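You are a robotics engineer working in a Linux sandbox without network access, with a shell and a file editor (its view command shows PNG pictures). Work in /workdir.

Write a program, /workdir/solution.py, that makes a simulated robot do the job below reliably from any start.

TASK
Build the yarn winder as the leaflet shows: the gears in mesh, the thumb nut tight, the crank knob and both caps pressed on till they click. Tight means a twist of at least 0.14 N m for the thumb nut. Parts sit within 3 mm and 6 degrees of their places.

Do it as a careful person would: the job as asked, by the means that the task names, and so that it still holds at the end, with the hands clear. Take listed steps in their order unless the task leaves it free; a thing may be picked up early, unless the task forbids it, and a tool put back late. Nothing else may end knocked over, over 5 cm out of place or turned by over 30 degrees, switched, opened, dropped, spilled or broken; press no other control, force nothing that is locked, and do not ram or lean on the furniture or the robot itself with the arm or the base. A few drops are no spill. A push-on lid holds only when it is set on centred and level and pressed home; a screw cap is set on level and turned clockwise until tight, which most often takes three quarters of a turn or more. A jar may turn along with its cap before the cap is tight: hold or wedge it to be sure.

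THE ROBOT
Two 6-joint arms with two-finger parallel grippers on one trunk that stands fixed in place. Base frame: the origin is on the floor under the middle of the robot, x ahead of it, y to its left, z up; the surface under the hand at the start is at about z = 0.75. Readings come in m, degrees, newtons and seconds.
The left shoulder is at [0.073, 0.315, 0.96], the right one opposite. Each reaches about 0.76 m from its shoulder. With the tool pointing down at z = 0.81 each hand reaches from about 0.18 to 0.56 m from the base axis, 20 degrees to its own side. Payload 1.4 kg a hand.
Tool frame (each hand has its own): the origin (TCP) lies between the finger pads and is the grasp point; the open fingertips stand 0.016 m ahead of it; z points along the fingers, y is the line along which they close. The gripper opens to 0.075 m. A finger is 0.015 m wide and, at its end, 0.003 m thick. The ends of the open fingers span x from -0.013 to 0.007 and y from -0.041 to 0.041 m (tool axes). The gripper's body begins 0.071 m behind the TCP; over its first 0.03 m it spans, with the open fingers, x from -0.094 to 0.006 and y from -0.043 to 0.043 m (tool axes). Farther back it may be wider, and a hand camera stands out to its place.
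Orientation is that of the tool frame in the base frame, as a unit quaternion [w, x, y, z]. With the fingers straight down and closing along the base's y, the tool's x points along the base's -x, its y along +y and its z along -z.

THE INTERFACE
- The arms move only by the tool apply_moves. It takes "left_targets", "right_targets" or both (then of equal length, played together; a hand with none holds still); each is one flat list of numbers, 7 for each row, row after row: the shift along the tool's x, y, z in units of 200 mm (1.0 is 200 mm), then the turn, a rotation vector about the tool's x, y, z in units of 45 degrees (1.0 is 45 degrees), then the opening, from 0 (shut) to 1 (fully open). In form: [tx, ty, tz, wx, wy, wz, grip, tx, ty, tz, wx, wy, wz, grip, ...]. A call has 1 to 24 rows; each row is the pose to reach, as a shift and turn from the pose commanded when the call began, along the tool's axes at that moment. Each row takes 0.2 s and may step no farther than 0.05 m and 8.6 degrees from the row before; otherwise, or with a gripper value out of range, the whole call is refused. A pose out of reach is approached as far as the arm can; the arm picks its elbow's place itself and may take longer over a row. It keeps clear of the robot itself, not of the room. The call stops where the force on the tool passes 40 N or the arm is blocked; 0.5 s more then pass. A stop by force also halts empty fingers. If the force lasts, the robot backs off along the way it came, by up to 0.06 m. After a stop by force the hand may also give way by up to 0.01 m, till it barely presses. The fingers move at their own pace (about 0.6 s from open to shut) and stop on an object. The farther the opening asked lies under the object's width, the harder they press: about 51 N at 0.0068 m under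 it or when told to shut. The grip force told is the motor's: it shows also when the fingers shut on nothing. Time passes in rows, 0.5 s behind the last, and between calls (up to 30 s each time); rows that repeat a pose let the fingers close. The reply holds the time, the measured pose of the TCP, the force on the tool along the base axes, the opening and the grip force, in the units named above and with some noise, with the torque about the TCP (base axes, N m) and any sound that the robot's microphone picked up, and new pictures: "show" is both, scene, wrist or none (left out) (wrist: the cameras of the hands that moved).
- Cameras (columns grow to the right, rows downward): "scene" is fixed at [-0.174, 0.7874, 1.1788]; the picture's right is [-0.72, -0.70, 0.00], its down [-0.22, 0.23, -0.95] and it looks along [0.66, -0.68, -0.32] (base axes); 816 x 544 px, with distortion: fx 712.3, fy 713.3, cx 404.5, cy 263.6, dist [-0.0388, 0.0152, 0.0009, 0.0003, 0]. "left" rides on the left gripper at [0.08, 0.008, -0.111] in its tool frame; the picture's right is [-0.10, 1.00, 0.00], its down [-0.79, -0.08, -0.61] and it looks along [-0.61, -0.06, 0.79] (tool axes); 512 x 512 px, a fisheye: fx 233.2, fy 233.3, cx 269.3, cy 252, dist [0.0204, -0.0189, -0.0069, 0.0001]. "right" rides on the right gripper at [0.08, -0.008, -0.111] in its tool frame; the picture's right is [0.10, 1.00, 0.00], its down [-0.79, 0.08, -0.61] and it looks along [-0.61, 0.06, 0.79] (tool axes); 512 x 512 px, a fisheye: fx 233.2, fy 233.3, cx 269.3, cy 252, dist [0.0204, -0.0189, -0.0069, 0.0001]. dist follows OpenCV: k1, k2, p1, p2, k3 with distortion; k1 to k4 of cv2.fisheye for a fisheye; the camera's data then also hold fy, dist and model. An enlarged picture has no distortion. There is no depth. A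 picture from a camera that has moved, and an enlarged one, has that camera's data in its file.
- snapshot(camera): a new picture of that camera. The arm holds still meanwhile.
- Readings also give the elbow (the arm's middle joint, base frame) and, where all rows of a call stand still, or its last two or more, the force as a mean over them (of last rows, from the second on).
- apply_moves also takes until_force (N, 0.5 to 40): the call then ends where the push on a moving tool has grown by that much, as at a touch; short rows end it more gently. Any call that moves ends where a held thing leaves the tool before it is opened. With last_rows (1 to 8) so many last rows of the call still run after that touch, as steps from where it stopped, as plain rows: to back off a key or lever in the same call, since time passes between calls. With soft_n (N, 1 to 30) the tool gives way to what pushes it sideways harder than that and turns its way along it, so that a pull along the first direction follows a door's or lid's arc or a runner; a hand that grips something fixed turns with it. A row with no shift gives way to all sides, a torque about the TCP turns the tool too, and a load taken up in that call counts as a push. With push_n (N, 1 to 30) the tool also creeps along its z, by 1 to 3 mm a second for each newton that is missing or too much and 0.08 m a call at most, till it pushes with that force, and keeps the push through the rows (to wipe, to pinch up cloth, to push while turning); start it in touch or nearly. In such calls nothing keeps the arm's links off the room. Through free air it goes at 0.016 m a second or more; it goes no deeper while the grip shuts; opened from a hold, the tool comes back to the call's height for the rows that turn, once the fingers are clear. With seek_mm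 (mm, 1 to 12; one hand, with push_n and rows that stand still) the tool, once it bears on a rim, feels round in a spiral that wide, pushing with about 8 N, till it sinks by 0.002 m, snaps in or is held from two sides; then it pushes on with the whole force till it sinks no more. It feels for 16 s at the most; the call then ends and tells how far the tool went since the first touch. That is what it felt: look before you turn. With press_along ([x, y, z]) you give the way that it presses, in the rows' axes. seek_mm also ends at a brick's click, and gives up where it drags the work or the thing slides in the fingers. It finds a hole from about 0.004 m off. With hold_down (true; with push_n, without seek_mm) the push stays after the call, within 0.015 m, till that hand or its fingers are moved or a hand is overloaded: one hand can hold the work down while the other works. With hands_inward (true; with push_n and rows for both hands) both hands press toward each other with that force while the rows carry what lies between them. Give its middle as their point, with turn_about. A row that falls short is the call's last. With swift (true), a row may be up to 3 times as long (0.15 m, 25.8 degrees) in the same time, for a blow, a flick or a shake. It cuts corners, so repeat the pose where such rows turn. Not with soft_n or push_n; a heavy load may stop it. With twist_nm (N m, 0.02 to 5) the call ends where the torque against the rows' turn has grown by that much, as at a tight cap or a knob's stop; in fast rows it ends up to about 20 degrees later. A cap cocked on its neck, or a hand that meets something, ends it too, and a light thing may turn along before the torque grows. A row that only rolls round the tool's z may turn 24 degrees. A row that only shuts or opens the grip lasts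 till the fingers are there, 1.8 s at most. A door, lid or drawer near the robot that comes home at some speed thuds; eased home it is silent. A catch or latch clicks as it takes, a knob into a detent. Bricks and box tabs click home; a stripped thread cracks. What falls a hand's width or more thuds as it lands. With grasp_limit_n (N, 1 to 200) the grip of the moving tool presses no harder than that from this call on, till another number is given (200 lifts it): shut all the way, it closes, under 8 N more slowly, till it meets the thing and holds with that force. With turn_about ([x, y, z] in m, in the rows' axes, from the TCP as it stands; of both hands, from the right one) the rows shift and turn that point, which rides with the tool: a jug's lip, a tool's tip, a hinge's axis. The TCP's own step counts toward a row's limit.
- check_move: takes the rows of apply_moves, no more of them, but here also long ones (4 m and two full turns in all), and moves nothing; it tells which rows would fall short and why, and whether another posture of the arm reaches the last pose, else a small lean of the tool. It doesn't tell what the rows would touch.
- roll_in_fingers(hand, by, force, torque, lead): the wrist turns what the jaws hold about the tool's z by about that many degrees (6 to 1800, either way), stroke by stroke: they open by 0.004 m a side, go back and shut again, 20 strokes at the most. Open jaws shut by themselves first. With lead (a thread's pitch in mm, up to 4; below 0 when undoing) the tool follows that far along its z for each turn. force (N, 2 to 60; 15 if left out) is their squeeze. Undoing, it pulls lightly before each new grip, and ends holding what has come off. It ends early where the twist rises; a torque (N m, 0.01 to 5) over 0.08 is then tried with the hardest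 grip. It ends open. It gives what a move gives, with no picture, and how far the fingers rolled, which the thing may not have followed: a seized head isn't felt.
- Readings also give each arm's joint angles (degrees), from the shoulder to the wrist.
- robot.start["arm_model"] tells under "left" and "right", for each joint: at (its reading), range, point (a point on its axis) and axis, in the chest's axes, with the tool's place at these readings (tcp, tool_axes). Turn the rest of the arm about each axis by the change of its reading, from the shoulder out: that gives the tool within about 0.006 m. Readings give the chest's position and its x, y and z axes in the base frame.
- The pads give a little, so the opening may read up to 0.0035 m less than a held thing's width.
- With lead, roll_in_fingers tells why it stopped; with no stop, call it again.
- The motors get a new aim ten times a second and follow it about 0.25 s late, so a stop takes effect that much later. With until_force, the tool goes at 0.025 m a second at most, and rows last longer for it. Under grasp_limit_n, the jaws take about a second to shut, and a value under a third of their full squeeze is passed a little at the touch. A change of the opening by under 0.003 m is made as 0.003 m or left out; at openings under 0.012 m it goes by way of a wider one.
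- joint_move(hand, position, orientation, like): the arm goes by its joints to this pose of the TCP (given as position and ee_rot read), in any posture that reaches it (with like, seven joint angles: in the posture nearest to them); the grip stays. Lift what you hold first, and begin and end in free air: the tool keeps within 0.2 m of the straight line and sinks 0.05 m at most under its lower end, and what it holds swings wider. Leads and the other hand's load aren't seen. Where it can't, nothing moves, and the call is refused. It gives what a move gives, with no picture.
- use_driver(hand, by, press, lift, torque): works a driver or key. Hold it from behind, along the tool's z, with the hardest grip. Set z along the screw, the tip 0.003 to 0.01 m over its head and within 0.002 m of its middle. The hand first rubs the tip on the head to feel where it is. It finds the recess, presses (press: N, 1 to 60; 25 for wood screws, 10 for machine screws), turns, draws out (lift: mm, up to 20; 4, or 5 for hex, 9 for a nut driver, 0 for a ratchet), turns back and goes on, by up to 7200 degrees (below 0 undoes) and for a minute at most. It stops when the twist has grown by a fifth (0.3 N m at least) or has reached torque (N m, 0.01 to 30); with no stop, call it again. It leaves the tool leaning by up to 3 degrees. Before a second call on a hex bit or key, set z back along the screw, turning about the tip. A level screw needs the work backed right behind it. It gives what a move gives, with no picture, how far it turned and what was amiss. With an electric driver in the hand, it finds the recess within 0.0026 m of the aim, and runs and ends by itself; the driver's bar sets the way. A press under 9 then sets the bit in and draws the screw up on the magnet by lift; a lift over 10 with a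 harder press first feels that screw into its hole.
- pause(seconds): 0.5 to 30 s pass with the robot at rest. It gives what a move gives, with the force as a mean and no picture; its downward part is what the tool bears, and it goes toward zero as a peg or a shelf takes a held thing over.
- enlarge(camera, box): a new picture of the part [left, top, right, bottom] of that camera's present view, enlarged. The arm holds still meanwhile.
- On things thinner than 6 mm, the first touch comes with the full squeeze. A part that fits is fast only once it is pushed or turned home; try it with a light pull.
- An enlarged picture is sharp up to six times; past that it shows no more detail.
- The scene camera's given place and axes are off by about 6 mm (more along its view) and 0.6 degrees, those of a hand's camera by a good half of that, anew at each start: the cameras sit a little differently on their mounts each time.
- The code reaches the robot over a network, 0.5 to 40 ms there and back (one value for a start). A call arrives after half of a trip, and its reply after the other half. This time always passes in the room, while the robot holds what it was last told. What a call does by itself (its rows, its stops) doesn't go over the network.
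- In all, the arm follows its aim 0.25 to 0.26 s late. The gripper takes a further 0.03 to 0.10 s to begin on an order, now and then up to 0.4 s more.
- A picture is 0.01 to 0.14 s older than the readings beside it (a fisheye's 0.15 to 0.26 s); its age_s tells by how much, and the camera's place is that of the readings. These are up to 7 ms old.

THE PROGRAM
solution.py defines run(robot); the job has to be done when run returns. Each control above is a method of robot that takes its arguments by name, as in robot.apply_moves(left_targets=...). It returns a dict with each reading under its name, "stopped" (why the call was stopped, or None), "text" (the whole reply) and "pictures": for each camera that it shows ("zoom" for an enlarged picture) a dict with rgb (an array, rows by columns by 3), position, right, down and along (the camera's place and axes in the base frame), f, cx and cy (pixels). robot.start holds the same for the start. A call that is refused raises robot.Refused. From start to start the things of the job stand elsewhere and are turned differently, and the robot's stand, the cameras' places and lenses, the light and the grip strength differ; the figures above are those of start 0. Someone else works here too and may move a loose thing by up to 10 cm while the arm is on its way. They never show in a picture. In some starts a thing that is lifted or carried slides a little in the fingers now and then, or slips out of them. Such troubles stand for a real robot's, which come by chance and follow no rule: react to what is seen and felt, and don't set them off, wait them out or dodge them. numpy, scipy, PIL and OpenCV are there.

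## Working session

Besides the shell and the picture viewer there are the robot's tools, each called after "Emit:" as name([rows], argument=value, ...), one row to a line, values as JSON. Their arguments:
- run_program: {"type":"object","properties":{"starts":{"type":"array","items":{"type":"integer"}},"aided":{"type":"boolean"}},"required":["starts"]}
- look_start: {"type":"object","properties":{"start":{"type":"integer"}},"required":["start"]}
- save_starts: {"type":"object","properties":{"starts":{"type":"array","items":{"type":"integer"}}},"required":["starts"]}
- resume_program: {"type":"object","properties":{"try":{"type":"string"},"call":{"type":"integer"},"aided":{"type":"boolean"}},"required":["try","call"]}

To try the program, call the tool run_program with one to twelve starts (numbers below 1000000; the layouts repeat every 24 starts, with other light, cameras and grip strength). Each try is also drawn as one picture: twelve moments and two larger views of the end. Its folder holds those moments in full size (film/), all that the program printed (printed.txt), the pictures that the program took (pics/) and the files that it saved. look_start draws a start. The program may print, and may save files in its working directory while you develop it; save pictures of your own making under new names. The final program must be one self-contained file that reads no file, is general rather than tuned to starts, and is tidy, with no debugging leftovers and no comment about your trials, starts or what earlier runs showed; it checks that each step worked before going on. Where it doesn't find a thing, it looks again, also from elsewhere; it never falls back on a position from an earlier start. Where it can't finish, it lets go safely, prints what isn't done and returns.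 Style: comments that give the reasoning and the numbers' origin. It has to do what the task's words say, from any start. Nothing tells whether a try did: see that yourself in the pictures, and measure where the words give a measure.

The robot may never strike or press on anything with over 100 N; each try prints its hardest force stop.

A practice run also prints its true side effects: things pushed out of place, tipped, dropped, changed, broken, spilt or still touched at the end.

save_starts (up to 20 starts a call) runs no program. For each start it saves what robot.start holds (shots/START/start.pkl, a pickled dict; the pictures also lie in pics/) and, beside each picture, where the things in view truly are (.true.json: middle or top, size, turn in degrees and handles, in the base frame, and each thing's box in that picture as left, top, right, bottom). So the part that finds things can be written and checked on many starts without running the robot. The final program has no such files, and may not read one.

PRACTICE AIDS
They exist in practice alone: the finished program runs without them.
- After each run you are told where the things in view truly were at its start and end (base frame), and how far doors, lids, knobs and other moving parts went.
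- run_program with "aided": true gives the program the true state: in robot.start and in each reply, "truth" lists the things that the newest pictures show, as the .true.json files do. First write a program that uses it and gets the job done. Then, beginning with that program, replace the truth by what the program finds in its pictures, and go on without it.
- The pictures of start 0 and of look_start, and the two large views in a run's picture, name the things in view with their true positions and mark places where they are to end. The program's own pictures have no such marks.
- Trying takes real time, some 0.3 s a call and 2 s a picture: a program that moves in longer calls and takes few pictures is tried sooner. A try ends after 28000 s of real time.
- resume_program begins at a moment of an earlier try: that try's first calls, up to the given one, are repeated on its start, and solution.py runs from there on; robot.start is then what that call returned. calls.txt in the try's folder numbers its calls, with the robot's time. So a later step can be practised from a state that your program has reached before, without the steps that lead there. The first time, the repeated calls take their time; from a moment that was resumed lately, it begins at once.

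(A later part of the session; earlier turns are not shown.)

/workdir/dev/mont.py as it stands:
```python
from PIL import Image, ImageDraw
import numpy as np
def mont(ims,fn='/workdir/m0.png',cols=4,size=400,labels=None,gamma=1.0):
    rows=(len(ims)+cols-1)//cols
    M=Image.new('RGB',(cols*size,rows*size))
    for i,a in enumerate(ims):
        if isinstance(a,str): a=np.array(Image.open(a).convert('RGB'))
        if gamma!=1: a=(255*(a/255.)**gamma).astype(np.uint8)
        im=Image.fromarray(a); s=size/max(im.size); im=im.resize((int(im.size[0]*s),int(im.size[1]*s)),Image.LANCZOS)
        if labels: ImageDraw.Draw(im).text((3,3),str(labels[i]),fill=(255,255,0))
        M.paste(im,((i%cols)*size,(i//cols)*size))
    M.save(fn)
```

```bash
cd /workdir && cat src/g_arm.py
```

```text
# ---------------------------------------------------------------- moving an arm

# Each joint is a spring between its aim and its reading, with dry friction. Both were measured
# by comparing aims, readings and the reported forces.
STIFFNESS = np.array([80, 80, 80, 10, 10, 10])            # N m per radian
FRICTION = np.array([.15, .35, .2, .35, .25, .2]) * DEG  # how far each joint trails its aim
SWING = np.array([.45, 0, 0, 0, -.4, .3]) * DEG  # takes up the play of the joints that a vertical move leaves idle


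def clearances(balls, obstacles):
    """For each set of balls: the least gap to the table and to each obstacle, up to 30 mm."""
    centres, radii = balls[..., :3].astype(np.float32), balls[..., 3].astype(np.float32)
    low, high = (centres - radii[..., None]).min((0, 1)), (centres + radii[..., None]).max((0, 1))
    gaps = [(centres[..., 2] - radii).min(1) - FLOOR]
    for shape, T in obstacles:
        corners = apply(T, shape.hull)
        if np.maximum(low - corners.max(0), corners.min(0) - high).max() < .03:
            X = apply(inv(T).astype(np.float32), centres)
            near = (abs(X - shape.middle) - (shape.high - shape.middle)).max(-1) - radii < .03
            gap = np.full(radii.shape, .03)
            gap[near] = shape.distance(X[near]) - radii[near]
            gaps.append(gap.min(1))
    return np.minimum(gaps, .03).T


def placed_balls(T, balls):
    X = apply(T, balls[:, :3])
    return np.concatenate([X, np.broadcast_to(balls[:, 3:], X.shape[:-1] + (1,))], -1)


def backed_off(tools, distance):
    """The tool raised in the plane of its fingers, so that they slide along what lies between them."""
    y = tools[..., :3, 1]
    return shifted(tools, np.asarray(distance)[..., None] * unit(EZ - y[..., 2:] * y))


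def paced(aims, start, step=.035):
    """Evenly spaced poses along the aims, at most step metres and 6.5 degrees apart.
    A row may go 0.05 m and 8.6 degrees."""
    aims = np.concatenate([[start], aims])
    moves = untwist(inv(aims[:-1]) @ aims[1:])
    lengths = np.maximum(norm(moves[:, :3]) / step, norm(moves[:, 3:]) / (6.5 * DEG)) + 1e-6
    ends = np.cumsum(lengths)
    marks = np.linspace(0, ends[-1], int(ends[-1]) + 2)[1:]
    return [blend(aims[k], aims[k + 1], 1 - (ends[k] - mark) / lengths[k])
            for mark, k in zip(marks, np.searchsorted(ends, marks))]


class Arm:
    """One arm. read and aim are poses as the motors count them; all others are true poses."""

    def __init__(self, robot, name):
        self.robot, self.name, self.side = robot, name, 1 if name == 'left' else -1
        self.clicked = False  # whether a click was heard since the last grasp
        self.note(robot.start)
        self.aim, self.grip = self.read, 1.
        told = View(robot.start['pictures'][name]).pose
        self.cal = Calibration(Chain(robot.start, name), inv(self.read) @ told)
        self.white = np.ones(3)  # the table's grey as its camera shows it
        self.wide = None         # its last fisheye picture
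        self.part = self.hold = self.width = None  # what it holds, its pose in the tool's frame, its width there
        self.origin = None         # where the tool was when it took that
        self.astray = False        # whether a stop has left the commanded pose uncertain
        self.miss = np.zeros(3)    # how far to the side its last free descent ended
        self.most_lag = 6.5 * DEG  # how far a joint may be wound up for long; see firmest

    def note(self, reply):
        w, x, y, z = reply[self.name + '_ee_rot']
        self.read = pose(Rotation.from_quat([x, y, z, w]).as_matrix(), reply[self.name + '_position'])
        self.opening = reply[self.name + '_opening']
        self.clicked |= 'snap' in reply['text'] or 'click' in reply['text']
        self.reply = reply

    @property
    def angles(self):
        return self.cal.chain.solve(self.read)

    @property
    def tool(self):
        return self.cal.tool(self.angles)

    @property
    def held(self):
        return self.tool @ self.hold

    def motors(self, T):
        """The pose that the motors read when the tool truly is at T."""
        return self.cal.chain.tool(self.cal.solve(T)[0])

    def balls(self, angles, opening):
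        """Balls that fill the hand and the forearm at each set of joint angles."""
        places, axes = self.cal.joints(angles)
        wrist = places[:, 4:5] + axes[:, 4:5] * np.array([0, .03, .055])[:, None]
        forearm = places[:, 3:4] + (places[:, 2:3] - places[:, 3:4]) * np.linspace(0, 1, 7)[:, None]
        links = np.concatenate([wrist, forearm], 1)
        return np.concatenate([placed_balls(self.cal.tool(angles), hand_balls(opening)),
                               np.dstack([links, np.full(links.shape[:2], .045)])], 1)

    def play(self, aims):
        """Send the aims as rows. A row that fell short would end the call, so each is kept within reach."""
        aims = self.cal.chain.tool(self.cal.chain.nearest(np.array(aims), .7 * DEG, 8 * DEG))
        for first in range(0, len(aims), 24):
            chunk = aims[first:first + 24]
            rows = np.c_[untwist(inv(self.aim) @ chunk) / np.repeat([.2, 45 * DEG], 3), np.full(len(chunk), self.grip)]
            self.note(self.robot.apply_moves(**{self.name + '_targets': rows.ravel().tolist()}))
            watch(self, chunk)  #DBG
            # Where a call ends early, the commanded pose stays about where the tool is.
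            stopped = self.reply['stopped'] or 'out of reach' in self.reply['text'] and 'out of reach'
            self.aim, self.astray = (self.read, True) if stopped else (chunk[-1], self.astray)
            if self.part and (self.opening < self.width / 2 or 'left the tool' in (stopped or '')):
                part, self.part = self.part, None
                raise Trouble('the %s has slipped out' % part.name)
            if stopped:
                self.most_lag = max(.85 * self.most_lag, 4 * DEG)
                raise Trouble('the %s arm stopped (%s)' % (self.name, stopped))

    def follow(self, aims, step=.02, rest=1):
        """Go through the aims in rows of at most step metres, then rest a few rows."""
        self.play(paced(aims, self.aim, step) + [aims[-1]] * rest)

    def rejoin(self):
        """After a stop the commanded pose is known only roughly; a move by the joints sets it anew."""
        x, y, z, w = Rotation.from_matrix(self.aim[:3, :3]).as_quat()
        self.note(self.robot.joint_move(hand=self.name, position=self.aim[:3, 3].tolist(), orientation=[w, x, y, z],
                                        like=self.reply[self.name + '_joint angles']))
        self.astray = False

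    def glide(self, T, **options):
        """A short straight move. Friction stops each joint a little early, so the aim goes that much further."""
        goal = self.cal.solve(T)[0]
        lead = FRICTION * np.clip((goal - self.angles) / (.08 * DEG), -1, 1)
        self.follow([self.cal.chain.tool(goal + lead)], **options)

    def descend(self, T, height, point=None, force=0., step=.012):
        """Come straight down on T from that height. Each joint arrives from the same side every
        time, so friction and play leave the same error every time, and a second try can allow for it."""
        top, over, end = self.cal.solve(backed_off(T, [height, height - 3 * MM, 0]))[0]
        lead = FRICTION * np.where(SWING, np.sign(SWING), np.sign(end - over))
        aims = self.cal.chain.tool(np.array([top - lead - SWING, over + lead, end + lead]))
        rows = paced(aims[:1], self.aim, step) + [aims[0]] + paced(aims[1:], aims[0], .004) + [aims[2]]
        if force:
            rows += paced([self.cal.chain.tool(end + lead + self.load(end, point, force))], aims[2], .003)
        self.play(rows + rows[-1:])
        if not force:
            self.miss = (self.tool - T)[:3, 3] * FLAT

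    def allowing(self, T):
        """Where to aim for a pose just below the last one. About 0.7 of a miss comes again there."""
        return shifted(T, -.7 * self.miss)

    def arrive(self, T, tolerance, height=12 * MM):
        """Descend on T again and again, allowing for the last miss. Returns how far off the tool ends."""
        goal = self.allowing(T)
        for _ in range(4):
            self.descend(goal, height)
            off = (self.tool - T)[:3, 3]
            if norm(off) < tolerance:
                break
            goal = shifted(goal, -.8 * off.clip(-3 * MM, 3 * MM))
        return norm(off)

    def load(self, angles, point, force):
        """How far the aim has to lead each joint for the tool to press straight down through point."""
        places, axes = self.cal.joints(angles)
        return -force * np.cross(axes, point - places)[:, 2] / STIFFNESS

    def give(self, point):
        """How far the point yields upward for each newton."""
        return self.load(self.angles, point, 1) ** 2 @ STIFFNESS

    def firmest(self, point):
        """The hardest lasting push through the point. With a joint that trails its aim by 8 degrees or
        more, the arm may count as blocked, and that ends the call."""
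        return self.most_lag / abs(self.load(self.angles, point, 1)).max()

    def press(self, tools, point, force):
        """Go through one pose or several, pressing down with that force."""
        angles = self.cal.solve(np.reshape(tools, (-1, 4, 4)))[0]
        self.follow([self.cal.chain.tool(a + self.load(a, point, force)) for a in angles], .008, rest=2)

    def pulse(self, T, point, force):
        """Press down hard and ease off again in one call; a call that ends under load counts as blocked.
        Returns False without pressing if a joint's spring would be wound up by over 20 degrees."""
        angles = self.cal.solve(T)[0]
        load = self.load(angles, point, 1)
        peak, (low, high) = angles + force * load, self.cal.chain.limits.T
        if abs(force * load).max() > 20 * DEG or (peak < low).any() or (peak > high).any():
            return False
        forces = np.r_[np.linspace(3, force, 10), force, force, force, np.linspace(force, 3, 9), 3, 3]
        self.play(self.cal.chain.tool(angles + np.outer(forces, load)))
        return True

    def set_grip(self, opening):
        self.grip = float(np.clip(opening / GRIP_MAX, 0, 1))
        self.play([self.aim] * 4)  # 0.8 s; the fingers take about 0.6 s

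    def view(self, picture):
        """The camera's pose is taken from the arm's last reading. The one told with the picture
        strays from that by up to 2 mm, and the arm's moves go by the readings."""
        view = View(picture)
        view.angles, view.pose, view.white = self.angles, self.cal.camera(self.angles), self.white
        view.own = [(shape, inv(self.cal.eye)) for shape in (PALM, fingers(self.opening))]
        return view

    def snapshot(self):
        self.wide = self.view(self.robot.snapshot(camera=self.name)['pictures'][self.name])
        return self.wide

    def enlarge(self, points):
        """An enlarged picture that takes in the points, if they are in the camera's field.
        Half a box of 43 pixels is the sixfold enlargement beyond which no detail is gained."""
        u = self.wide.pixel(apply(inv(self.tool @ self.cal.eye), points))
        middle, half = (u.min(0) + u.max(0)) / 2, np.clip(np.ptp(u, axis=0).max() / 2 + 6, 43, 130)
        box = np.clip(middle, half, 511 - half) + half * np.array([[-1], [1]])
        return self.view(self.robot.enlarge(camera=self.name, box=[int(v) for v in box.ravel()])['pictures']['zoom'])

    def measure_eye(self):
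        """Find where the camera sits relative to the fingers, from a picture of them."""
        view = self.enlarge(apply(self.tool, np.array([(0, -40, 16), (0, 40, 16), (0, 0, -40)]) * MM))
        view.own = []
        guess = self.cal.mount @ twist(self.cal.x[18:])
        model = Model(fingers(self.opening, 2), 'black')
        T, _ = model.fit(view.pose @ inv(guess), [view], within(2, .25), frame=view.pose)
        self.cal.eye = inv(T) @ view.pose

    def travel(self, goal, obstacles):
        """Go up, across and down to a pose in free air. The way is kept as low as the obstacles
        allow, so that a part which slips out does not fall far."""
        def vertical(T, top):
            rises = np.linspace(0, top - T[2, 3], int((top - T[2, 3]) / .015) + 2)
            return self.cal.chain.nearest(shifted(self.motors(T), np.outer(rises, EZ)), 1 * DEG, 14 * DEG)

        ways = []
        for extra in np.arange(0, .25, .02):
            top = max(self.tool[2, 3], goal[2, 3]) + extra
            up, down = vertical(self.tool, top), vertical(goal, top)[::-1]
            count = int(abs(up[-1] - down[0]) @ [.6, .6, .5, .3, .25, .13] / .015) + 2
            across = np.linspace(up[-1], down[0], count)
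            for _ in range(6):  # swing out where the camera would pass too close to the shoulder
                room = self.cal.chain.room(across)
                if room.min() < min(room[0], room[-1], 15 * MM) - 1 * MM:
                    across += np.outer(np.sin(np.linspace(0, np.pi, count)), [0, 1, -1, 0, 0, 0]) * 6 * DEG
            way = np.r_[up, across, down]
            more = (placed_balls(self.cal.tool(way) @ self.hold, self.part.balls) if self.part
                    else self.balls(way, self.grip * GRIP_MAX))
            gaps = clearances(np.concatenate([self.balls(way, self.opening), more], 1), obstacles).min(1)
            if gaps.min() > min(gaps[0] - 2 * MM, gaps[-1] - 2 * MM, 6 * MM):
                ways.append((((1 - gaps / .025).clip(0) ** 2).sum() + 25 * extra, extra, way))
                if ways[-1][0] < 25 * (extra + .02):
                    break
        if not ways:
            raise Trouble('no clear way for the %s arm' % self.name)
        self.play(paced(self.cal.chain.tool(min(ways, key=lambda way: way[:2])[2]), self.aim) + [self.motors(goal)] * 2)
```

```bash
cd /workdir && cat src/i_bench.py src/h_plan.py
```

```text
# ---------------------------------------------------------------- knowing what is on the table

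# Stations of the left hand, mirrored for the right: x, y, z (m), heading, lean, sideways lean (degrees).
# They clear the tallest part, and they move every joint, so that each joint's error shows.
SURVEY = [
    (.42, .42, .98, 15, 10, 0), (.48, .30, .97, 0, 25, 0), (.36, .24, .97, -10, 0, 20), (.36, .16, .97, -70, 10, 0),
    (.45, .06, .97, -30, 15, 0), (.40, .10, .97, 20, 15, 0), (.44, .16, .96, -20, 35, -15), (.33, .10, .97, -35, 5, 0),
    (.29, .33, .97, 10, 0, 0)]
PARK = (.28, .47, 1., 30, 5, 0)  # high and off to the side, out of the other arm's way
GAZE = np.array([.03, 0, .18])  # a point in the tool's frame that the camera sees well, clear of the fingers
SEARCH_ORDER = TALL, LOW, LARGE, MEDIUM, SMALL, CONE, PLATE, NUT, AXLE_CAP, CONE_CAP, KNOB  # plainest first


def station(arm, x, y, z, heading, lean, side):
    return pose(tool_axes(arm.side * heading * DEG, lean * DEG, arm.side * side * DEG), (x, arm.side * y, z))


def cube(middle, half):
    return middle + half * np.r_[np.eye(3), -np.eye(3)]


def level(T):
    """The pose turned upright by the least turn."""
    return pose(turn_onto(T[:3, 2], EZ) @ T[:3, :3], T[:3, 3])


class Bench:
    """The arms, and what their cameras have shown of the table."""

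    def __init__(self, robot):
        self.robot = robot
        self.arms = [Arm(robot, name) for name in ('left', 'right')]
        self.fixtures = []     # the base, the left board and the right one
        self.furniture = [(PLATFORM, pose())]
        self.places = {}       # where each loose part lies
        self.mounted = {}      # the parts that are home, in the base's frame
        self.fastened = set()  # those that were heard to click, or felt to be tight
        self.tours = 0

    @property
    def base(self):
        return self.fixtures[0]

    def obstacles(self, without=None):
        """Shape and pose of all that a hand has to keep clear of."""
        placed = {**self.places, **{part: self.base.pose @ T for part, T in self.mounted.items()}}
        return ([(fixture.bulk, fixture.pose) for fixture in self.fixtures] + self.furniture
                + [(part.bulk, T) for part, T in placed.items() if part is not without])

    def blinds(self, without=None):
        """What may hide a part from a camera. The boards lie too low for that."""
        held = [(arm.part.bulk, arm.held) for arm in self.arms if arm.part not in (None, without)]
        return held + [(shape, T) for shape, T in self.obstacles(without) if shape is not BOARD_BULK]

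    def assembly(self):
        """A model of the base with all that is on it."""
        def others(part):
            return [(other.bulk, T) for other, T in self.mounted.items() if other is not part]
        members = [(part.shape, T, part.colour, others(part)) for part, T in self.mounted.items()]
        return Model(BASE, 'wood', others(None), members)

    def seat(self, part):
        """Where a part belongs, in the base's frame."""
        at, height = SEATS[part][:2]
        T, mate = pose(p=np.r_[at, height] * MM), self.mounted.get(MATES.get(part))
        if part is KNOB:
            return mate @ T
        if part is PLATE:
            return T @ spin(yaw_of(mate))
        if mate is not None:  # gears in mesh: a tooth of one faces a gap of the other
            toward = np.arctan2(*(T - mate)[1::-1, 3])
            return T @ spin(toward + np.pi + ((toward - yaw_of(mate)) / MATES[part].pitch - .5) * part.pitch)
        return T

    def park(self, arm):
        if norm((arm.tool - station(arm, *PARK))[:3, 3]) > .03:
            arm.travel(station(arm, *PARK), self.obstacles())
        if arm.astray:
            arm.rejoin()

    def move(self, arm, goal):
        """Bring a hand to a pose in free air, with the other one parked."""
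        self.park(self.arms[arm.side > 0])
        arm.travel(backed_off(goal, 10 * MM), self.obstacles())
        arm.descend(goal, 10 * MM)

    def tour(self):
        """For each arm, wide pictures of the table from all its stations, which differ from tour to tour."""
        if any(arm.part for arm in self.arms):
            raise Trouble('a hand is not free')
        views, change = [], np.multiply((-.01, .03, .01, 12, -4, 0), (0, 1, -1)[self.tours % 3])
        self.tours += 1
        for arm in self.arms:
            self.park(arm)
        for arm in self.arms:
            arm.grip, own = 0, []
            for where in SURVEY:
                arm.descend(station(arm, *where + change), 10 * MM, step=.035)
                own.append(arm.snapshot())
            arm.grip = .4
            arm.follow([station(arm, *PARK)], .035, rest=3)
            if not self.fixtures:
                arm.white = np.median([unit(table_colour(view)) for view in own], 0)
            for view in own:
                view.white = arm.white
            views.append(own)
        return views

    def visit(self, spot, count):
        """Bring a hand to that many poses from which its camera sees the spot, each from another side."""
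        turns = tool_axes(np.arange(-105, 106, 15)[:, None] * DEG, np.arange(-20, 46, 13) * DEG).reshape(-1, 3, 3)
        tools, obstacles, options = pose(turns, spot - turns @ GAZE), self.obstacles(), []
        for arm in self.arms:
            eyes = (tools @ arm.cal.eye)[:, :3, 3]
            hidden = sum(shape.crossed(apply(inv(T), eyes), apply(inv(T), spot))[0] for shape, T in obstacles)
            costs = pose_costs(arm, tools, 0, obstacles, 20 * MM) + 3 * hidden
            # The arm with many easy poses to choose from should look, and rather the one that is near.
            effort = np.sort(costs)[:30].clip(0, 20).mean() + 2 * norm(arm.tool[:3, 3] - spot)
            options.append((effort, arm, eyes - spot, costs))
        _, arm, rays, costs = min(options, key=lambda option: option[0])
        arm.grip = 0
        for _ in range(count if costs.min() < np.inf else 0):
            best = costs.argmin()
            self.move(arm, tools[best])
            yield arm
            costs += 5 * ramp(angle_between(rays, rays[best]), 45 * DEG, 0)

    def close_ups(self, spot, part):
        """Enlarged pictures from three sides that take in the part at a spot, whether it stands or lies."""
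        middle = np.r_[spot[:2], TABLE + 6 * MM + part.height / 2]
        half = part.shape.radius + 8 * MM
        field = np.r_[cube(middle, half), cube(spot, half)[[0, 1, 3, 4]]]
        return [arm.enlarge(field) for arm in self.visit(middle, 3)]

    def look_around(self, current):
        """Find the fixtures and every part that is not home yet; the current one may be on its peg.
        The first look also calibrates the arms."""
        left, right = self.tour()
        views, again = left + right, bool(self.fixtures)
        if again:
            self.find_fixtures_again(views)
        else:
            fixtures, share = calibrate(self.arms, (left, right))
            say('calibrated', share)  #DBG
            # About 0.9 of the edges fit, unless something was moved meanwhile. Poor light lowers that
            # for good, so each further tour asks for a little less.
            if share < .87 - .05 * self.tours:
                for arm in self.arms:
                    arm.cal.x = 0 * arm.cal.x
                raise Trouble('the pictures of the table do not agree')
            for arm in self.arms:
                arm.measure_eye()
            self.fixtures = fixtures
        holder = find_holder(views, self.fixtures[2])
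        self.furniture = [(PLATFORM, pose()), (LEAFLET, find_leaflet(views)), (HOLDER_BULK, holder)]
        self.places = {part: holder @ T for part, T in HOLDER_SLOTS.items() if part not in self.mounted}
        plan = Plan(views, self.fixtures, self.blinds())
        seated = self.inspect(current, self.seat(current)) if again else None
        if seated is not None:
            self.places[current] = self.base.pose @ seated
        for part in SEARCH_ORDER:
            if part not in self.mounted and (part is not current or seated is None):
                self.find(part, plan.spots(part, [thing for thing in self.blinds(part) if thing[0] is not BASE_BULK]))

    def find_fixtures_again(self, views):
        """Each fixture is tried where it was and where its colour is now, in case it has been moved."""
        for fixture, side in zip(self.fixtures, (0, 1, -1)):
            model = Model(BOARD, 'wood') if side else self.assembly()
            old = spin(yaw_of(fixture.pose), (*fixture.pose[:2, 3], TABLE))
            new = find_slab(views, 'board' if side else 'beech', fixture.bulk, side)
            new = new @ spin(np.pi * (new[:3, 0] @ old[:3, 0] < 0))
            fits = [model.fit(T, views, within((5, 5, .01), (.001, .001, 2))) for T in (old, new)]
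            say(' fixture', [(mm(inv(old) @ T)[[0, 1, 5]], round(q, 2)) for T, q in fits])  #DBG
            fixture.pose = best_of(fits)[0]

    def find(self, part, spots=()):
        """Look closely where a part is expected, then at the spots, until one place shows it well."""
        T, share, others = self.places.get(part), 0, self.blinds(part)
        for spot in ([] if T is None else [None]) + list(spots):
            if share > .6:
                break
            expected, spot = spot is None, apply(T, part.shape.middle) if spot is None else spot
            views = self.close_ups(spot, part)
            if views and expected:
                T = part.model.fit(T, views, within(1.5, 1.5), others)[0]
                share = fit_each(part.model, T, views, others)[1]
            if views and share <= .6:
                T, share = best_of([(T, share), recognise(part, spot, views, self.fixtures, others)])
        say('found', part.name, share, judge(self, part, T))  #DBG
        self.places.pop(part, None)
        if share > .35:
            self.places[part] = settled(part, T, self.fixtures)

    def sight_base(self, arm, spot):
        """Measure the base around a spot given in its frame, and return the two pictures. The arm's error
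        differs from pose to pose by some millimetres, so only what is seen from one pose fits together."""
        spot, below = apply(self.base.pose, [spot, (*spot[:2], DECK * MM)])
        views = [arm.enlarge(cube(spot, .035)), arm.enlarge(cube(below, .1))]
        prior = shifted(level(self.base.pose), (TABLE - self.base.pose[2, 3]) * EZ)
        others = [(part.bulk, T) for part, T in self.places.items()]
        others += [(arm.part.bulk, arm.held) for arm in self.arms if arm.part]
        for _ in range(2):
            T, share = self.assembly().fit(prior, views, within((3, 3, 1.5), (.15, .15, 1)), others, pose(p=below))
            if share > .7 or not self.follow_gears(T, views, others):
                break
        say(' base', (apply(T @ inv(self.base.pose), spot) - spot) * 1e3, rotvec(T[:3, :3] @ prior[:3, :3].T) / DEG, share); shot(views[0], BASE, T)  #DBG
        if share < .35:
            raise Trouble('the base is not where it was')
        self.base.pose = T
        return views

    def follow_gears(self, base, views, others):
        """The gears turn a little when something is put on. Measure that; True if any has turned."""
        turned = False
        for gear in (gear for gear in (LARGE, MEDIUM, SMALL) if gear in self.mounted):
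            old = self.mounted[gear]
            blinds = others + [(part.bulk, base @ T) for part, T in self.mounted.items() if part is not gear]
            spread = within(.7, (.3, .3, gear.pitch / DEG / 6))  # three tries of this cover one whole tooth
            T, share = best_of(gear.model.fit(base @ old @ spin(step * gear.pitch / 3), views, spread, blinds)
                               for step in (-1, 0, 1))
            say(' gear', gear.name, mm(inv(base @ old) @ T), share)  #DBG
            if share > .45:
                turn = wrap(yaw_of(inv(base @ old) @ T), gear.pitch)
                self.mounted[gear], turned = old @ spin(turn), turned or abs(turn) > gear.pitch / 12
        if KNOB in self.mounted:
            self.mounted[KNOB] = self.seat(KNOB)
        return turned

    def inspect(self, part, T):
        """Measure a part that should be on its peg near T. Returns its pose in the base's frame, or None."""
        views, frames = [], []
        for arm in self.visit(apply(self.base.pose @ T, part.shape.middle), 2):
            near, wide = self.sight_base(arm, apply(T, part.shape.middle))
            views.append(wide if part is KNOB or part.shape.radius > .035 else near)  # the knob may have swung away
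            frames.append(self.base.pose)
        for view, frame in zip(views, frames):
            view.pose = self.base.pose @ inv(frame) @ view.pose
        if part is KNOB:
            self.follow_knob(views)
        others, fits = self.blinds(part), []
        spread = within((.6, .6, 2), (1, 1, max(1, part.pitch / DEG / 5)))  # the peg leaves only height and turn free
        for lift, turn in itertools.product((0, 5 * MM, 10 * MM), [pose()] + [part.flip] * (part is NUT)):
            start = self.base.pose @ pose(T[:3, :3], self.seat(part)[:3, 3] + lift * EZ) @ turn
            seen, share = fit_spin(part, start, views, spread, others)
            fits.append((seen, share - .06 * (turn[2, 2] < 0)))  # upside down is the less likely way
        seen, share = best_of(fits)
        if share < .5 and part in (NUT, *CLICKING) and part not in self.fastened:  # it may sit cocked on the peg
            start = shifted(self.base.pose @ self.seat(part), 5 * MM * EZ)
            cocked, better = best_of(fit_spin(part, S, views, within(2, 7), others)
                                     for S in tipped(part, start, 22 * DEG))
            say(' cocked?', share, better)  #DBG
            if better > max(share + .15, .5):
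                seen, share = cocked, better
        say(' inspected', part.name, mm(inv(self.base.pose @ self.seat(part)) @ seen), [round(f[1], 2) for f in fits]); shot(views[0], part.shape, seen)  #DBG
        return inv(self.base.pose) @ seen if share > .35 else None

    def follow_knob(self, views):
        """Putting the knob on may turn the large gear by whole teeth, which only the knob's place shows."""
        gears, others = self.mounted[LARGE] @ spin(np.arange(36) * LARGE.pitch), self.blinds(KNOB)
        starts = self.base.pose @ gears @ inv(self.mounted[LARGE]) @ self.seat(KNOB)
        tries = [KNOB.model.narrow_down(T, views, within((.6, 2, 2), 1), others) for T in starts]
        tries.sort(key=lambda found: -found[1])
        T, share = best_of(KNOB.model.fit(T, views, within(1, 1), others) for T, _ in tries[:4])
        if share > .35:
            x, y = (inv(self.base.pose) @ T - self.mounted[LARGE])[:2, 3]
            say(' knob turned', wrap(np.arctan2(y, x) - yaw_of(self.mounted[LARGE])) / DEG, share)  #DBG
            self.mounted[LARGE] = spin(np.arctan2(y, x), self.mounted[LARGE][:3, 3])
# ---------------------------------------------------------------- choosing how to hold a part
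# All choices go by one cost. The pose that grazes an obstacle costs 2, and so does the one at a joint's
# limit or with level fingers; from 8 mm and 14 degrees of room on, and pointing down, a pose is free.

JAW_ROOM = 8 * MM   # how much wider than a part the fingers open around it
HOVER = 35 * MM     # how far above a grasp the hand stops to look
SLANT = .6          # the cost of letting a part go while it leans by 10 degrees
REGRASP = 2.5       # the cost of setting a part down and taking it again, as much as one cramped pose


def pose_costs(arm, tools, opening, obstacles, rise, lenient=False):
    """How awkward each pose of the tool is; infinite if it is out of reach or touches something.
    The pose that lies higher by rise has to be in reach as well. A part sits in the fingers a
    few degrees off the plan, so a lenient check may use up the margins that the plan has left."""
    costs = np.full(tools.shape[:-2], np.inf)
    chain, flat, tools = arm.cal.chain, costs.reshape(-1), tools.reshape(-1, 4, 4)
    # A quick sieve first: fingers not pointing up, jaws within 45 degrees of level, and roughly in reach.
    index = np.flatnonzero((tools[:, 2, 2] < .3) & (abs(tools[:, 2, 1]) < .72)
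                           & (chain.slack(chain.solve(tools)) > -12 * DEG))
    if len(index):
        angles, slack = arm.cal.solve(tools[index])
        slack = np.minimum(slack, arm.cal.solve(shifted(tools[index], rise * EZ))[1]) + 2 * DEG * lenient
        index, angles, slack = (a[slack > 1 * DEG] for a in (index, angles, slack))
    if len(index):
        balls = arm.balls(angles, opening)
        balls[:, 2 * len(FINGER_BALLS):, 3] -= 2.5 * MM * lenient
        gaps = clearances(balls, obstacles)
        cost = (2 * (1 - slack / (14 * DEG)).clip(0) ** 2 + 2 * ((1 - gaps / (8 * MM)).clip(0) ** 2).sum(1)
                + 2 * (1 + tools[index, 2, 2]) + 2 * abs(tools[index, 2, 1]) + .1 * (angles[:, 4:] ** 2).sum(1))
        flat[index] = np.where(gaps.min(1) > .3 * MM, cost, np.inf)
    return costs


class Stop:
    """A pose in which a part may rest, with the cost of every hold there by arm, grip, lean and heading.
    The part may be set down turned about its axis by each of its spins, for which tolls tells the extra
    cost, and leaning by each of the slants."""

    def __init__(self, part, T, arms, obstacles, tolls=0., rise=HOVER, slants=(0,)):
        self.part, self.pose, self.obstacles, self.rise, self.slants = part, T, obstacles, rise, slants
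        self.tolls = tolls + 0 * part.spins
        self.to_go = 0.  # the cost of the rest of the way from here
        self.costs = np.array([[pose_costs(arm, T @ holds, width + JAW_ROOM, obstacles, rise)
                                for holds, width in zip(part.holds, part.widths)] for arm in arms])

    def putting(self):
        """For every hold, the cost of setting the part down here and going on from there."""
        costs = np.min([np.roll(self.costs, -k, 3) + toll for k, toll in enumerate(self.tolls)], 0)
        costs = np.pad(costs, ((0, 0), (0, 0), (2, 2), (0, 0)), constant_values=np.inf)
        return np.min([np.roll(costs, k, 2)[:, :, 2:-2] + SLANT * abs(k) for k in self.slants], 0) + self.to_go

    def offer(self, arm):
        """The cost of setting the part down here by the hold that an arm really has, and its pose for that."""
        slants = np.array(self.slants)[:, None]
        tipped = pose(p=PAD) @ pose(about(EY, slants * 10 * DEG)) @ pose(p=-PAD)
        upright = self.pose @ spin(self.part.spins)
        poses = upright @ inv(arm.hold) @ tipped @ arm.hold
        lift = apply(upright, self.part.bulk.hull)[..., 2].min(-1) - apply(poses, self.part.bulk.hull)[..., 2].min(-1)
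        poses = shifted(poses, lift[..., None] * EZ)
        costs = pose_costs(arm, poses @ inv(arm.hold), arm.width + JAW_ROOM, self.obstacles, self.rise, True)
        costs += self.tolls + SLANT * abs(slants)
        return costs.min(), poses.reshape(-1, 4, 4)[costs.argmin()]


def own_costs(part):
    """For every hold, the cost of being shallow, and of the hand coming close to the part but at its pads."""
    costs = []
    for holds, width, shy in zip(part.holds, part.widths, part.shy):
        balls = placed_balls(holds.reshape(-1, 4, 4), hand_balls(width + JAW_ROOM))
        gaps = clearances(balls, [(part.bulk, pose())])[:, 1].reshape(holds.shape[:2])
        costs.append(np.where(gaps > .7 * MM, 3 * (1 - gaps / (3.5 * MM)).clip(0) ** 2 + 1.5 * (shy > 0), np.inf))
    return np.array(costs)


def free_spots(part, fixtures, obstacles):
    """A few roomy, level spots across the near side of the table. The table surely reaches from one
    board to the other, so they lie within the outline round all the fixtures."""
    points = grid((.2, .6), (-.55, .55), .01, 0).reshape(-1, 3)
    outline = cv2.convexHull(np.float32([apply(f.pose, f.bulk.corners[0])[:, :2] for f in fixtures]).reshape(-1, 2))
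    points[:, 2] = ground(points, fixtures)
    even = np.ptp(ground(points[:, None] + circle(part.shape.radius + 4 * MM, 0, 16), fixtures), axis=1) == 0
    points = points[even & [cv2.pointPolygonTest(outline, (x, y), True) > .01 for x, y, _ in points]]
    room = np.min([shape.distance(apply(inv(T), points + 8 * MM * EZ))
                   for shape, T in obstacles if shape is not BOARD_BULK], 0)
    room -= part.shape.radius
    points, room = points[room > 8 * MM], room[room > 8 * MM]
    handy = np.array([(.38, y) for y in (.26, .1, 0, -.1, -.26)])  # half way out in the arms' reach
    worth = np.minimum(room, .05) - .4 * norm(points[:, :2] - handy[:, None])
    return points[np.unique(worth.argmax(1))] if len(points) else []


def spare_stops(part, arms, fixtures, obstacles):
    """Every way to set a part down on a free spot. On its side it may roll, which costs extra."""
    return [Stop(part, resting(part, turn, spot), arms, obstacles, .7 * (turn[2, 2] < .5), slants=part.slants)
            for spot in free_spots(part, fixtures, obstacles) for turn in part.rests]


def route(part, start, seat, find_spares):
    """The cost of the whole way to the seat for every first hold, and the stops that may be used."""
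    own, stops = own_costs(part), [seat]
    holding = own + seat.putting()
    if (start.costs + holding).min() > 2 * REGRASP:
        stops += find_spares()
        for _ in range(3):
            for stop in stops[1:]:
                stop.to_go = REGRASP + (stop.costs + holding).min()
            holding = own + np.min([stop.putting() for stop in stops], 0)
    return start.costs + holding, stops
```

```bash
cd /workdir && cat runs/048_start144022/printed.txt; sed -n 245,285p runs/048_start144022/calls.txt; ls runs/048_start144022/pics/*.png | sed 's/.*pics\///; s/.png//' | sort -n | tr '\n' ' ' | cut -c1-1500
```

```text
While fitting the thumb nut: the thumb nut does not go down.
While fitting the thumb nut: neither arm can handle the thumb nut as it lies.
While fitting the thumb nut: neither arm can handle the thumb nut as it lies.
While fitting the thumb nut: neither arm can handle the thumb nut as it lies.
While fitting the thumb nut: neither arm can handle the thumb nut as it lies.
While fitting the thumb nut: neither arm can handle the thumb nut as it lies.
Not fitted: thumb nut, axle cap, crank knob, yarn plate, winding cone, cone cap, short yarn guide, tall yarn guide.
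245 504.9 s apply_moves
246 508.7 s apply_moves
247 511.0 s apply_moves
248 511.0 s enlarge
249 514.8 s apply_moves
250 516.3 s apply_moves
251 518.0 s apply_moves
252 518.1 s enlarge
253 522.1 s apply_moves
254 524.5 s apply_moves
255 524.5 s enlarge
256 524.6 s enlarge
257 524.6 s enlarge
258 528.5 s apply_moves
259 532.4 s apply_moves
260 536.4 s apply_moves
261 540.3 s apply_moves
262 544.2 s apply_moves
263 545.4 s apply_moves
264 547.1 s apply_moves
265 548.6 s apply_moves
266 550.4 s apply_moves
267 553.4 s apply_moves
268 555.7 s apply_moves
269 557.9 s apply_moves
270 557.9 s enlarge
271 557.9 s enlarge
272 561.0 s apply_moves
273 562.7 s apply_moves
274 567.3 s apply_moves
275 569.8 s apply_moves
276 569.8 s snapshot
277 572.4 s apply_moves
278 572.4 s snapshot
279 575.3 s apply_moves
280 575.3 s snapshot
281 579.1 s apply_moves
282 579.1 s snapshot
283 582.2 s apply_moves
284 582.3 s snapshot
285 585.6 s apply_moves
000_left 000_right 000_scene 004_left 006_left 009_left 011_left 014_left 016_left 019_left 021_left 024_left 027_right 030_right 032_right 035_right 037_right 040_right 042_right 045_right 047_right 050_zoom 052_zoom 056_zoom 060_zoom 064_zoom 068_zoom 072_zoom 077_zoom 082_zoom 086_zoom 091_zoom 095_zoom 099_zoom 102_zoom 106_zoom 109_zoom 114_zoom 119_zoom 123_zoom 126_zoom 130_zoom 133_zoom 138_zoom 143_zoom 146_zoom 151_zoom 154_zoom 158_zoom 162_zoom 167_zoom 170_zoom 174_zoom 179_zoom 182_zoom 186_zoom 190_zoom 194_zoom 197_zoom 198_zoom 199_zoom 202_zoom 203_zoom 204_zoom 213_zoom 214_zoom 218_zoom 219_zoom 222_zoom 227_zoom 231_zoom 232_zoom 233_zoom 244_zoom 245_zoom 248_zoom 249_zoom 255_zoom 259_zoom 262_zoom 263_zoom 264_zoom 280_zoom 281_zoom 285_zoom 286_zoom 290_zoom 294_zoom 298_zoom 299_zoom 300_zoom 314_zoom 315_zoom 320_left 322_left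 324_left 326_left 328_left 331_left 333_left 335_left 337_left 340_right 342_right 344_right 346_right 348_right 350_right 353_right 355_right 357_right 361_zoom 362_zoom 365_zoom 366_zoom 371_zoom 374_zoom 377_zoom 380_zoom 383_zoom 388_zoom 391_zoom 394_zoom 397_zoom 400_zoom 403_zoom 408_zoom 411_zoom 414_zoom 417_zoom 421_zoom 425_zoom 429_zoom 433_zoom 436_zoom 439_zoom 444_zoom 447_zoom 451_zoom 454_left 456_left 458_left 461_left 463_left 465_left 467_left 469_left 471_left 474_right 476_right 478_right 480_right 482_right 484_right 486_right 488_right 491_right 495_zoom 496_zoom 499_zoom 500_zoom 504_zoom 507_zoom 512_
```

```bash
cd /workdir && python3 -c "
import sys; sys.path.insert(0,'dev')
from mont import mont
ids=[294,298,299,300,314,315,361,362,365,366,371,374]
mont([f'runs/048_start144022/pics/{i:03d}_zoom.png' for i in ids],labels=ids,cols=4,size=330,gamma=0.8)
"; cat src/d_models.py | sed -n 1,219p
```

```text
# ---------------------------------------------------------------- the hand, the base and the parts
# Sizes were measured by fitting these models to enlarged pictures from several sides.

GRIP_MAX = 75 * MM
FINGER = np.array([  # sections in the tool's frame: z, front x, back x, inner y, outer y
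    (-58, -95, 7.5, 3, 25), (-48, -94.6, 7.5, 3, 23.3), (-42, -63.9, 7.5, 2.6, 20.1),
    (-30, -45.6, 7.5, 2.2, 15), (-15, -30.2, 7.6, 1, 8.5), (-4, -19.9, 7.4, .2, 6.2),
    (6, -11.4, 7.5, 0, 4.45), (15, -3.9, 7.4, .15, 2.85), (16.1, -3.4, 4.9, .65, 2.6)])
PALM = Shape().box(104, 100, -83, -57, (-43, 0)).lathe([(30, -200), (30, -83)], 16, (-40, 0)).done()
PAD = np.array([1.5, 0, 11]) * MM  # the middle of a fingertip's pad


def fingers(opening, step=None):
    shape = Shape(step)
    for side in (1, -1):
        shape.loft([rectangle(back - front, outer - inner, z,
                              ((back + front) / 2, side * (outer + inner + opening / MM) / 2))
                    for z, front, back, inner, outer in FINGER], creases=False)
    return shape.done()


def beads(a, b, r):
    """A row of balls (x, y, z, radius) from a to b."""
    count = int(norm(np.subtract(b, a)) / max(4, r)) + 2
    return np.c_[np.linspace(a, b, count), np.full(count, r)] * MM


def finger_balls():
    rows = []
    for z in (14.8, 11, 7, 3, -2, -8, -15, -23, -32, -42, -50):
        front, back, inner, outer = (np.interp(z, FINGER[:, 0], column) for column in FINGER.T[1:])
        r = (outer - inner) / 2
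        rows.append(beads((front + r - 1, inner + r, z), (back - r, inner + r, z), r))
    return np.vstack(rows)


FINGER_BALLS = finger_balls()
BODY_BALLS = np.vstack(  # rails, motor, camera stalk and camera, each with 3 mm to spare
    [beads((x, -41, z), (x, 41, z), 12) for x in (-86, -65, -43, -21, 0) for z in (-66, -76)]
    + [beads((-42, 0, -100), (-42, 0, -170), 34), beads((0, 0, -112), (65, 0, -112), 10),
       beads((78, -8, -111), (78, 8, -111), 21)])


def hand_balls(opening):
    both = [FINGER_BALLS * [1, side, 1, 1] + [0, side * opening / 2, 0, 0] for side in (1, -1)]
    return np.vstack(both + [BODY_BALLS])


FLOOR = TABLE - 1 * MM  # the wood's rounded edges make the models stand this much too high
# The base, in millimetres: its axles and slots from its middle, and heights over the table.
THREADED, SHORT, SPINDLE = (-88.1, 0), (-17.3, 0), (23.3, 0)
INNER_SLOT, CORNER_SLOT = (92.3, 0), (127.3, 25.1)
DECK = 20
WASHER = DECK + 3.5  # the gears run on washers


def base_shape(fine):
    # The wood's edges are rounded, which makes the outline look a little thinner than the board.
    shape = Shape(3.1 if fine else None).box(290, 109.7, .9, DECK - .9, corner=16 * fine, creases=False)
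    for at, steps in ((THREADED, [(5, 26), (4, 36.3)]), (SHORT, [(4, 30.1)]), (SPINDLE, [(3, 133.4)])):
        low = DECK
        for r, top in [(9, 3.5)] + steps:
            shape.lathe([(r, low), (r, DECK + top)], 24 if fine else 8, at, tag=1)
            low = DECK + top
    if fine:
        shape.step = 1.5
        for at in (INNER_SLOT, CORNER_SLOT):
            shape.hole(rectangle(7, 12.5, DECK, at), tag=1)
    return shape.done()


BASE, BASE_BULK = base_shape(True), base_shape(False)
BOARD = Shape(6).box(199.6, 249.4, 1.5, 6.5, creases=False).done()
BOARD_BULK = Shape().box(200, 250, 0, 7).done()


def gear(count, root, step):
    """A toothed disc. The teeth's ends are roof-shaped, so that they slide past one another."""
    shape = Shape(step).lathe([(root, 0), (root, 10)], 2 * count, creases=count > 12)
    tooth = np.array([(-.3, -1.85), (2.2, -1.85), (5.1, -.6), (5.1, .6), (2.2, 1.85), (-.3, 1.85)])
    for turn in about(EZ, np.arange(count) * 2 * np.pi / count):
        shape.loft([np.c_[tooth * [1, width] + [root, 0], [z] * 6] @ turn.T
                    for z, width in ((0, .4), (1.5, 1), (8.5, 1), (10, .4))], creases=False)
    return shape


def bored(shape, r, *ends, n=24):
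    """The shape with the mouth of a bore on its axis at each of those heights."""
    for z in ends:
        shape.hole(circle(r, z, n), EZ if z else -EZ)
    return shape


def stack(*steps):
    """A coarse model from (radius, top) of cylinders that stand on one another."""
    shape, low = Shape(), 0
    for r, top in steps:
        shape.lathe([(r, low), (r, top)], 16)
        low = top
    return shape


def guide(top, step=None):
    """A post on a tenon, with a wire ring on top."""
    shape = Shape(step).box(6, 12, 0, 14.6, tag=2).box(11.8, 15.9, 14.6, top, corner=1.2 if step else 0, creases=False)
    if not step:
        return shape.box(3, 19, top, top + 19)
    section = circle(1.5, 0, 8) + [0, 8.1, 0]
    wire = [section @ about(EX, a).T + [0, 0, top + 8.8] for a in np.linspace(-60, 240, 11) * DEG]
    for pair in zip(wire, wire[1:]):
        shape.loft(pair, tag=1, creases=False)
    return shape


LEANS = np.arange(-140, 141, 10) * DEG  # of the fingers against a part's axis; over 90 only if it lies or is upturned


class Part:
    """A loose part. Its frame stands at the middle of its foot, z up as in the finished winder.

    shape is the fine model for the pictures, bulk the coarse one for keeping clear. grips lists
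    (height, width, first heading) where the fingers may take it; the other headings follow in steps
    of step. It looks the same after a turn by period (0 if round), and its teeth or flats follow
    one another by pitch. lying is the tilt of its axis when it lies on its side."""

    def __init__(self, name, colour, shape, bulk, grips, step=15, period=0, pitch=0, lying=None):
        self.name, self.colour, self.shape, self.bulk = name, colour, shape.done(), bulk.done()
        self.model, self.height = Model(self.shape, colour), self.shape.high[2]
        self.period, self.pitch = period * DEG, pitch * DEG
        self.spins = np.arange(0, 360, step) * DEG
        # What lies flat on the table may only leave room for the very tips of the fingers.
        grips = np.array([(*grip, shy) for shy in ((0, 2.5) if lying else (0,)) for grip in grips])
        self.widths, self.shy = grips[:, 1] * MM, grips[:, 3] * MM
        # Poses of the tool in the part's frame, by grip, lean and heading.
        self.holds = np.array([pose(tool_axes(first * DEG + self.spins, LEANS[:, None]), height * MM * EZ)
                               @ pose(p=-PAD - shy * MM * EZ) for height, _, first, shy in grips])
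        rolls = (0, 90) if period == 180 else (pitch / 2,)
        sides = [about(EZ, heading * DEG) @ about(EY, lying * DEG) @ about(EZ, roll * DEG)
                 for heading in (range(0, 360, 30) if lying else ()) for roll in rolls]
        # The ways it may be found, each with a handicap for being unusual, and the ways to set it down.
        self.attitudes = [(np.eye(3), 0)] + [(about(EY, np.pi), .06)] * bool(lying) + [(turn, .03) for turn in sides]
        self.rests = [np.eye(3)] * (period != 180) + sides
        # A squat part rights itself when it is let go a few steps of lean off.
        self.slants = np.array([0, 1, -1, 2, -2] if lying and self.height < 15 * MM else [0])
        # It also looks much the same when it is flipped over.
        self.flip = pose(about(EY, np.pi), self.height * EZ) if len(self.slants) > 1 else None
        points = self.shape.points[::len(self.shape.points) // 150]
        self.balls = np.c_[points, np.full(len(points), 2 * MM)]


PIN = (33, 0)  # the crank pin on the large gear
PIN_PROFILE = [(3, 10), (3, 23), (2.2, 24)]
PIN_SHAPE = Shape(1).lathe(PIN_PROFILE, 16, PIN, tag=1).done()
HUB = stack((13, 22)).done()
LARGE = Part('large gear', 'red',
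             bored(gear(36, 42, 2.5).lathe([(13, 10), (13, 22)], 32), 5.2, 0, 22).lathe(PIN_PROFILE, 16, PIN, tag=1),
             stack((47.5, 10), (13, 22)).lathe([(3, 10), (3, 24)], 8, PIN),
             [(17.5, 26, 0), (19.5, 26, 0)], step=15, period=360, pitch=10)
MEDIUM = Part('medium gear', 'yellow',
              bored(gear(20, 22, 2.5).lathe([(11, 10), (11, 18)], 32), 4.2, 0, 18),
              stack((27.5, 10), (11, 18)),
              [(16.7, 22, 0), (18.5, 22, 0)], step=18, period=18, pitch=18)
SMALL = Part('small gear', 'blue',
             bored(gear(12, 12, 1.5).lathe([(11.5, 10), (11.5, 32)], 32)
                   .lathe([(9.25, 32), (9.25, 40.4), (7.9, 42)], 6), 3.7, 42, n=6),
             stack((17.3, 10), (11.5, 32), (9.3, 42)),
             [(22, 23, 0), (28, 23, 0)], step=15, period=60, pitch=30, lying=98)
NUT = Part('thumb nut', 'black',
           bored(Shape(1.5).lathe([(9, 0), (9, 3)], 32).lathe([(14, 3), (14, 14)], 12), 4.3, 0, 14),
           stack((9, 3), (14, 14)),
           [(8.5, 27, 15), (10.5, 27, 15)], step=30, period=30, pitch=30, lying=90)
AXLE_CAP = Part('axle cap', 'black',
                bored(Shape(1).lathe([(9.05, 0), (9.05, 11.5), (5.6, 13)], 48), 4.3, 0),
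                stack((9, 13)),
                [(4.5, 18, 0), (8, 18, 0)], lying=90)
KNOB = Part('crank knob', 'beech',
            bored(Shape(1).lathe([(8, 0), (8, 14), (9.3, 22), (10.05, 29), (9.95, 37), (6, 43)], 48), 3.3, 0),
            stack((8, 14), (10, 43)),
            [(32, 20, 0), (22, 18.8, 0), (9, 16, 0)], lying=86)
PLATE = Part('yarn plate', 'white',
             bored(Shape(2).lathe([(43, 0), (45.05, 2), (45.05, 4)], 96)
                   .lathe([(13.9, 4), (13.9, 16)], 6), 9.6, 0, 16, n=6),
             stack((45, 4), (13.9, 16)),
             [(11.5, 24, 0), (13.5, 24, 0)], step=60, period=60, pitch=30)
CONE = Part('winding cone', 'teal',
            bored(bored(Shape(2).lathe([(21, 0), (15, 85)], 64), 3.3, 85), 15.5, 0, n=48),
            Shape().lathe([(21, 0), (15, 85)], 16),
            [(35, 37.5, 0), (55, 35, 0), (70, 33, 0)], lying=94)
CONE_CAP = Part('cone cap', 'white',
                bored(Shape(1).lathe([(14.05, 0), (14.05, 11.3), (9.3, 13)], 48), 3.3, 0),
                stack((14, 13)),
                [(4.5, 28, 0), (8, 28, 0)], lying=90)
TALL, LOW = (Part(name, 'beech', guide(top, 1.5), guide(top),
                  [(z, width, heading) for z in heights for width, heading in ((16, 0), (12, 90))],
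                  step=180, period=180, lying=90)
             for name, top, heights in (('tall yarn guide', 85.2, (55, 77)), ('short yarn guide', 45.2, (28, 38))))
# In the leaflet's order. Its last step takes both guides; the short one goes first, while there is room.
PARTS = [LARGE, MEDIUM, SMALL, NUT, AXLE_CAP, KNOB, PLATE, CONE, CONE_CAP, LOW, TALL]

# Each part's peg, the height of its seat over the table, and how far above its seat it passes over
# the peg's tip and begins to fit closely (mm). The knob's are counted in the large gear's frame.
SEATS = {LARGE: (THREADED, WASHER, 32.8, 32.8), MEDIUM: (SHORT, WASHER, 26.6, 26.6), SMALL: (SPINDLE, WASHER, 130, 130),
         NUT: (THREADED, 46, 10.3, 10.3), AXLE_CAP: (SHORT, 42, 8.1, 8.1), KNOB: (PIN, 10, 14, 14),
         PLATE: (SPINDLE, 55.5, 98, 10), CONE: (SPINDLE, 59.5, 94, 77), CONE_CAP: (SPINDLE, 145, 8.5, 8.5),
         TALL: (INNER_SLOT, 5.2, 14.6, 14.6), LOW: (CORNER_SLOT, 5.2, 14.6, 14.6)}
MATES = {MEDIUM: LARGE, SMALL: MEDIUM, KNOB: LARGE, PLATE: SMALL}  # whose turn a part has to suit
CLICKING = AXLE_CAP, KNOB, CONE_CAP

# The block in which the guides stand at first.
HOLDER = Shape(2).box(89.6, 29.4, 7, 23.3, corner=2, creases=False).done()
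HOLDER_BULK = Shape().box(90, 30, 0, 24).done()
HOLDER_AT = pose(p=(.04, .095, 0))  # in the cone board's frame
HOLDER_SLOTS = {TALL: pose(p=(-.03, 0, .0105)), LOW: pose(p=(.03, 0, .0105))}
PLATFORM = Shape().box(400, 900, 0, 858, (-35, 0)).done()  # the robot's own, from the floor

# The leaflet is an A3 sheet that faces the robot and leans back; its frame lies under the sheet's middle.
SHEET_AT = pose(about(EY, 27 * DEG), (0, 0, .132))
SHEET = Shape(8).box(2, 420, -148.5, 148.5, creases=False).done()
LEAFLET = Shape().loft([rectangle(190, 426, -2, (25, 0)), rectangle(52, 426, 270, (94, 0))]).done()
```

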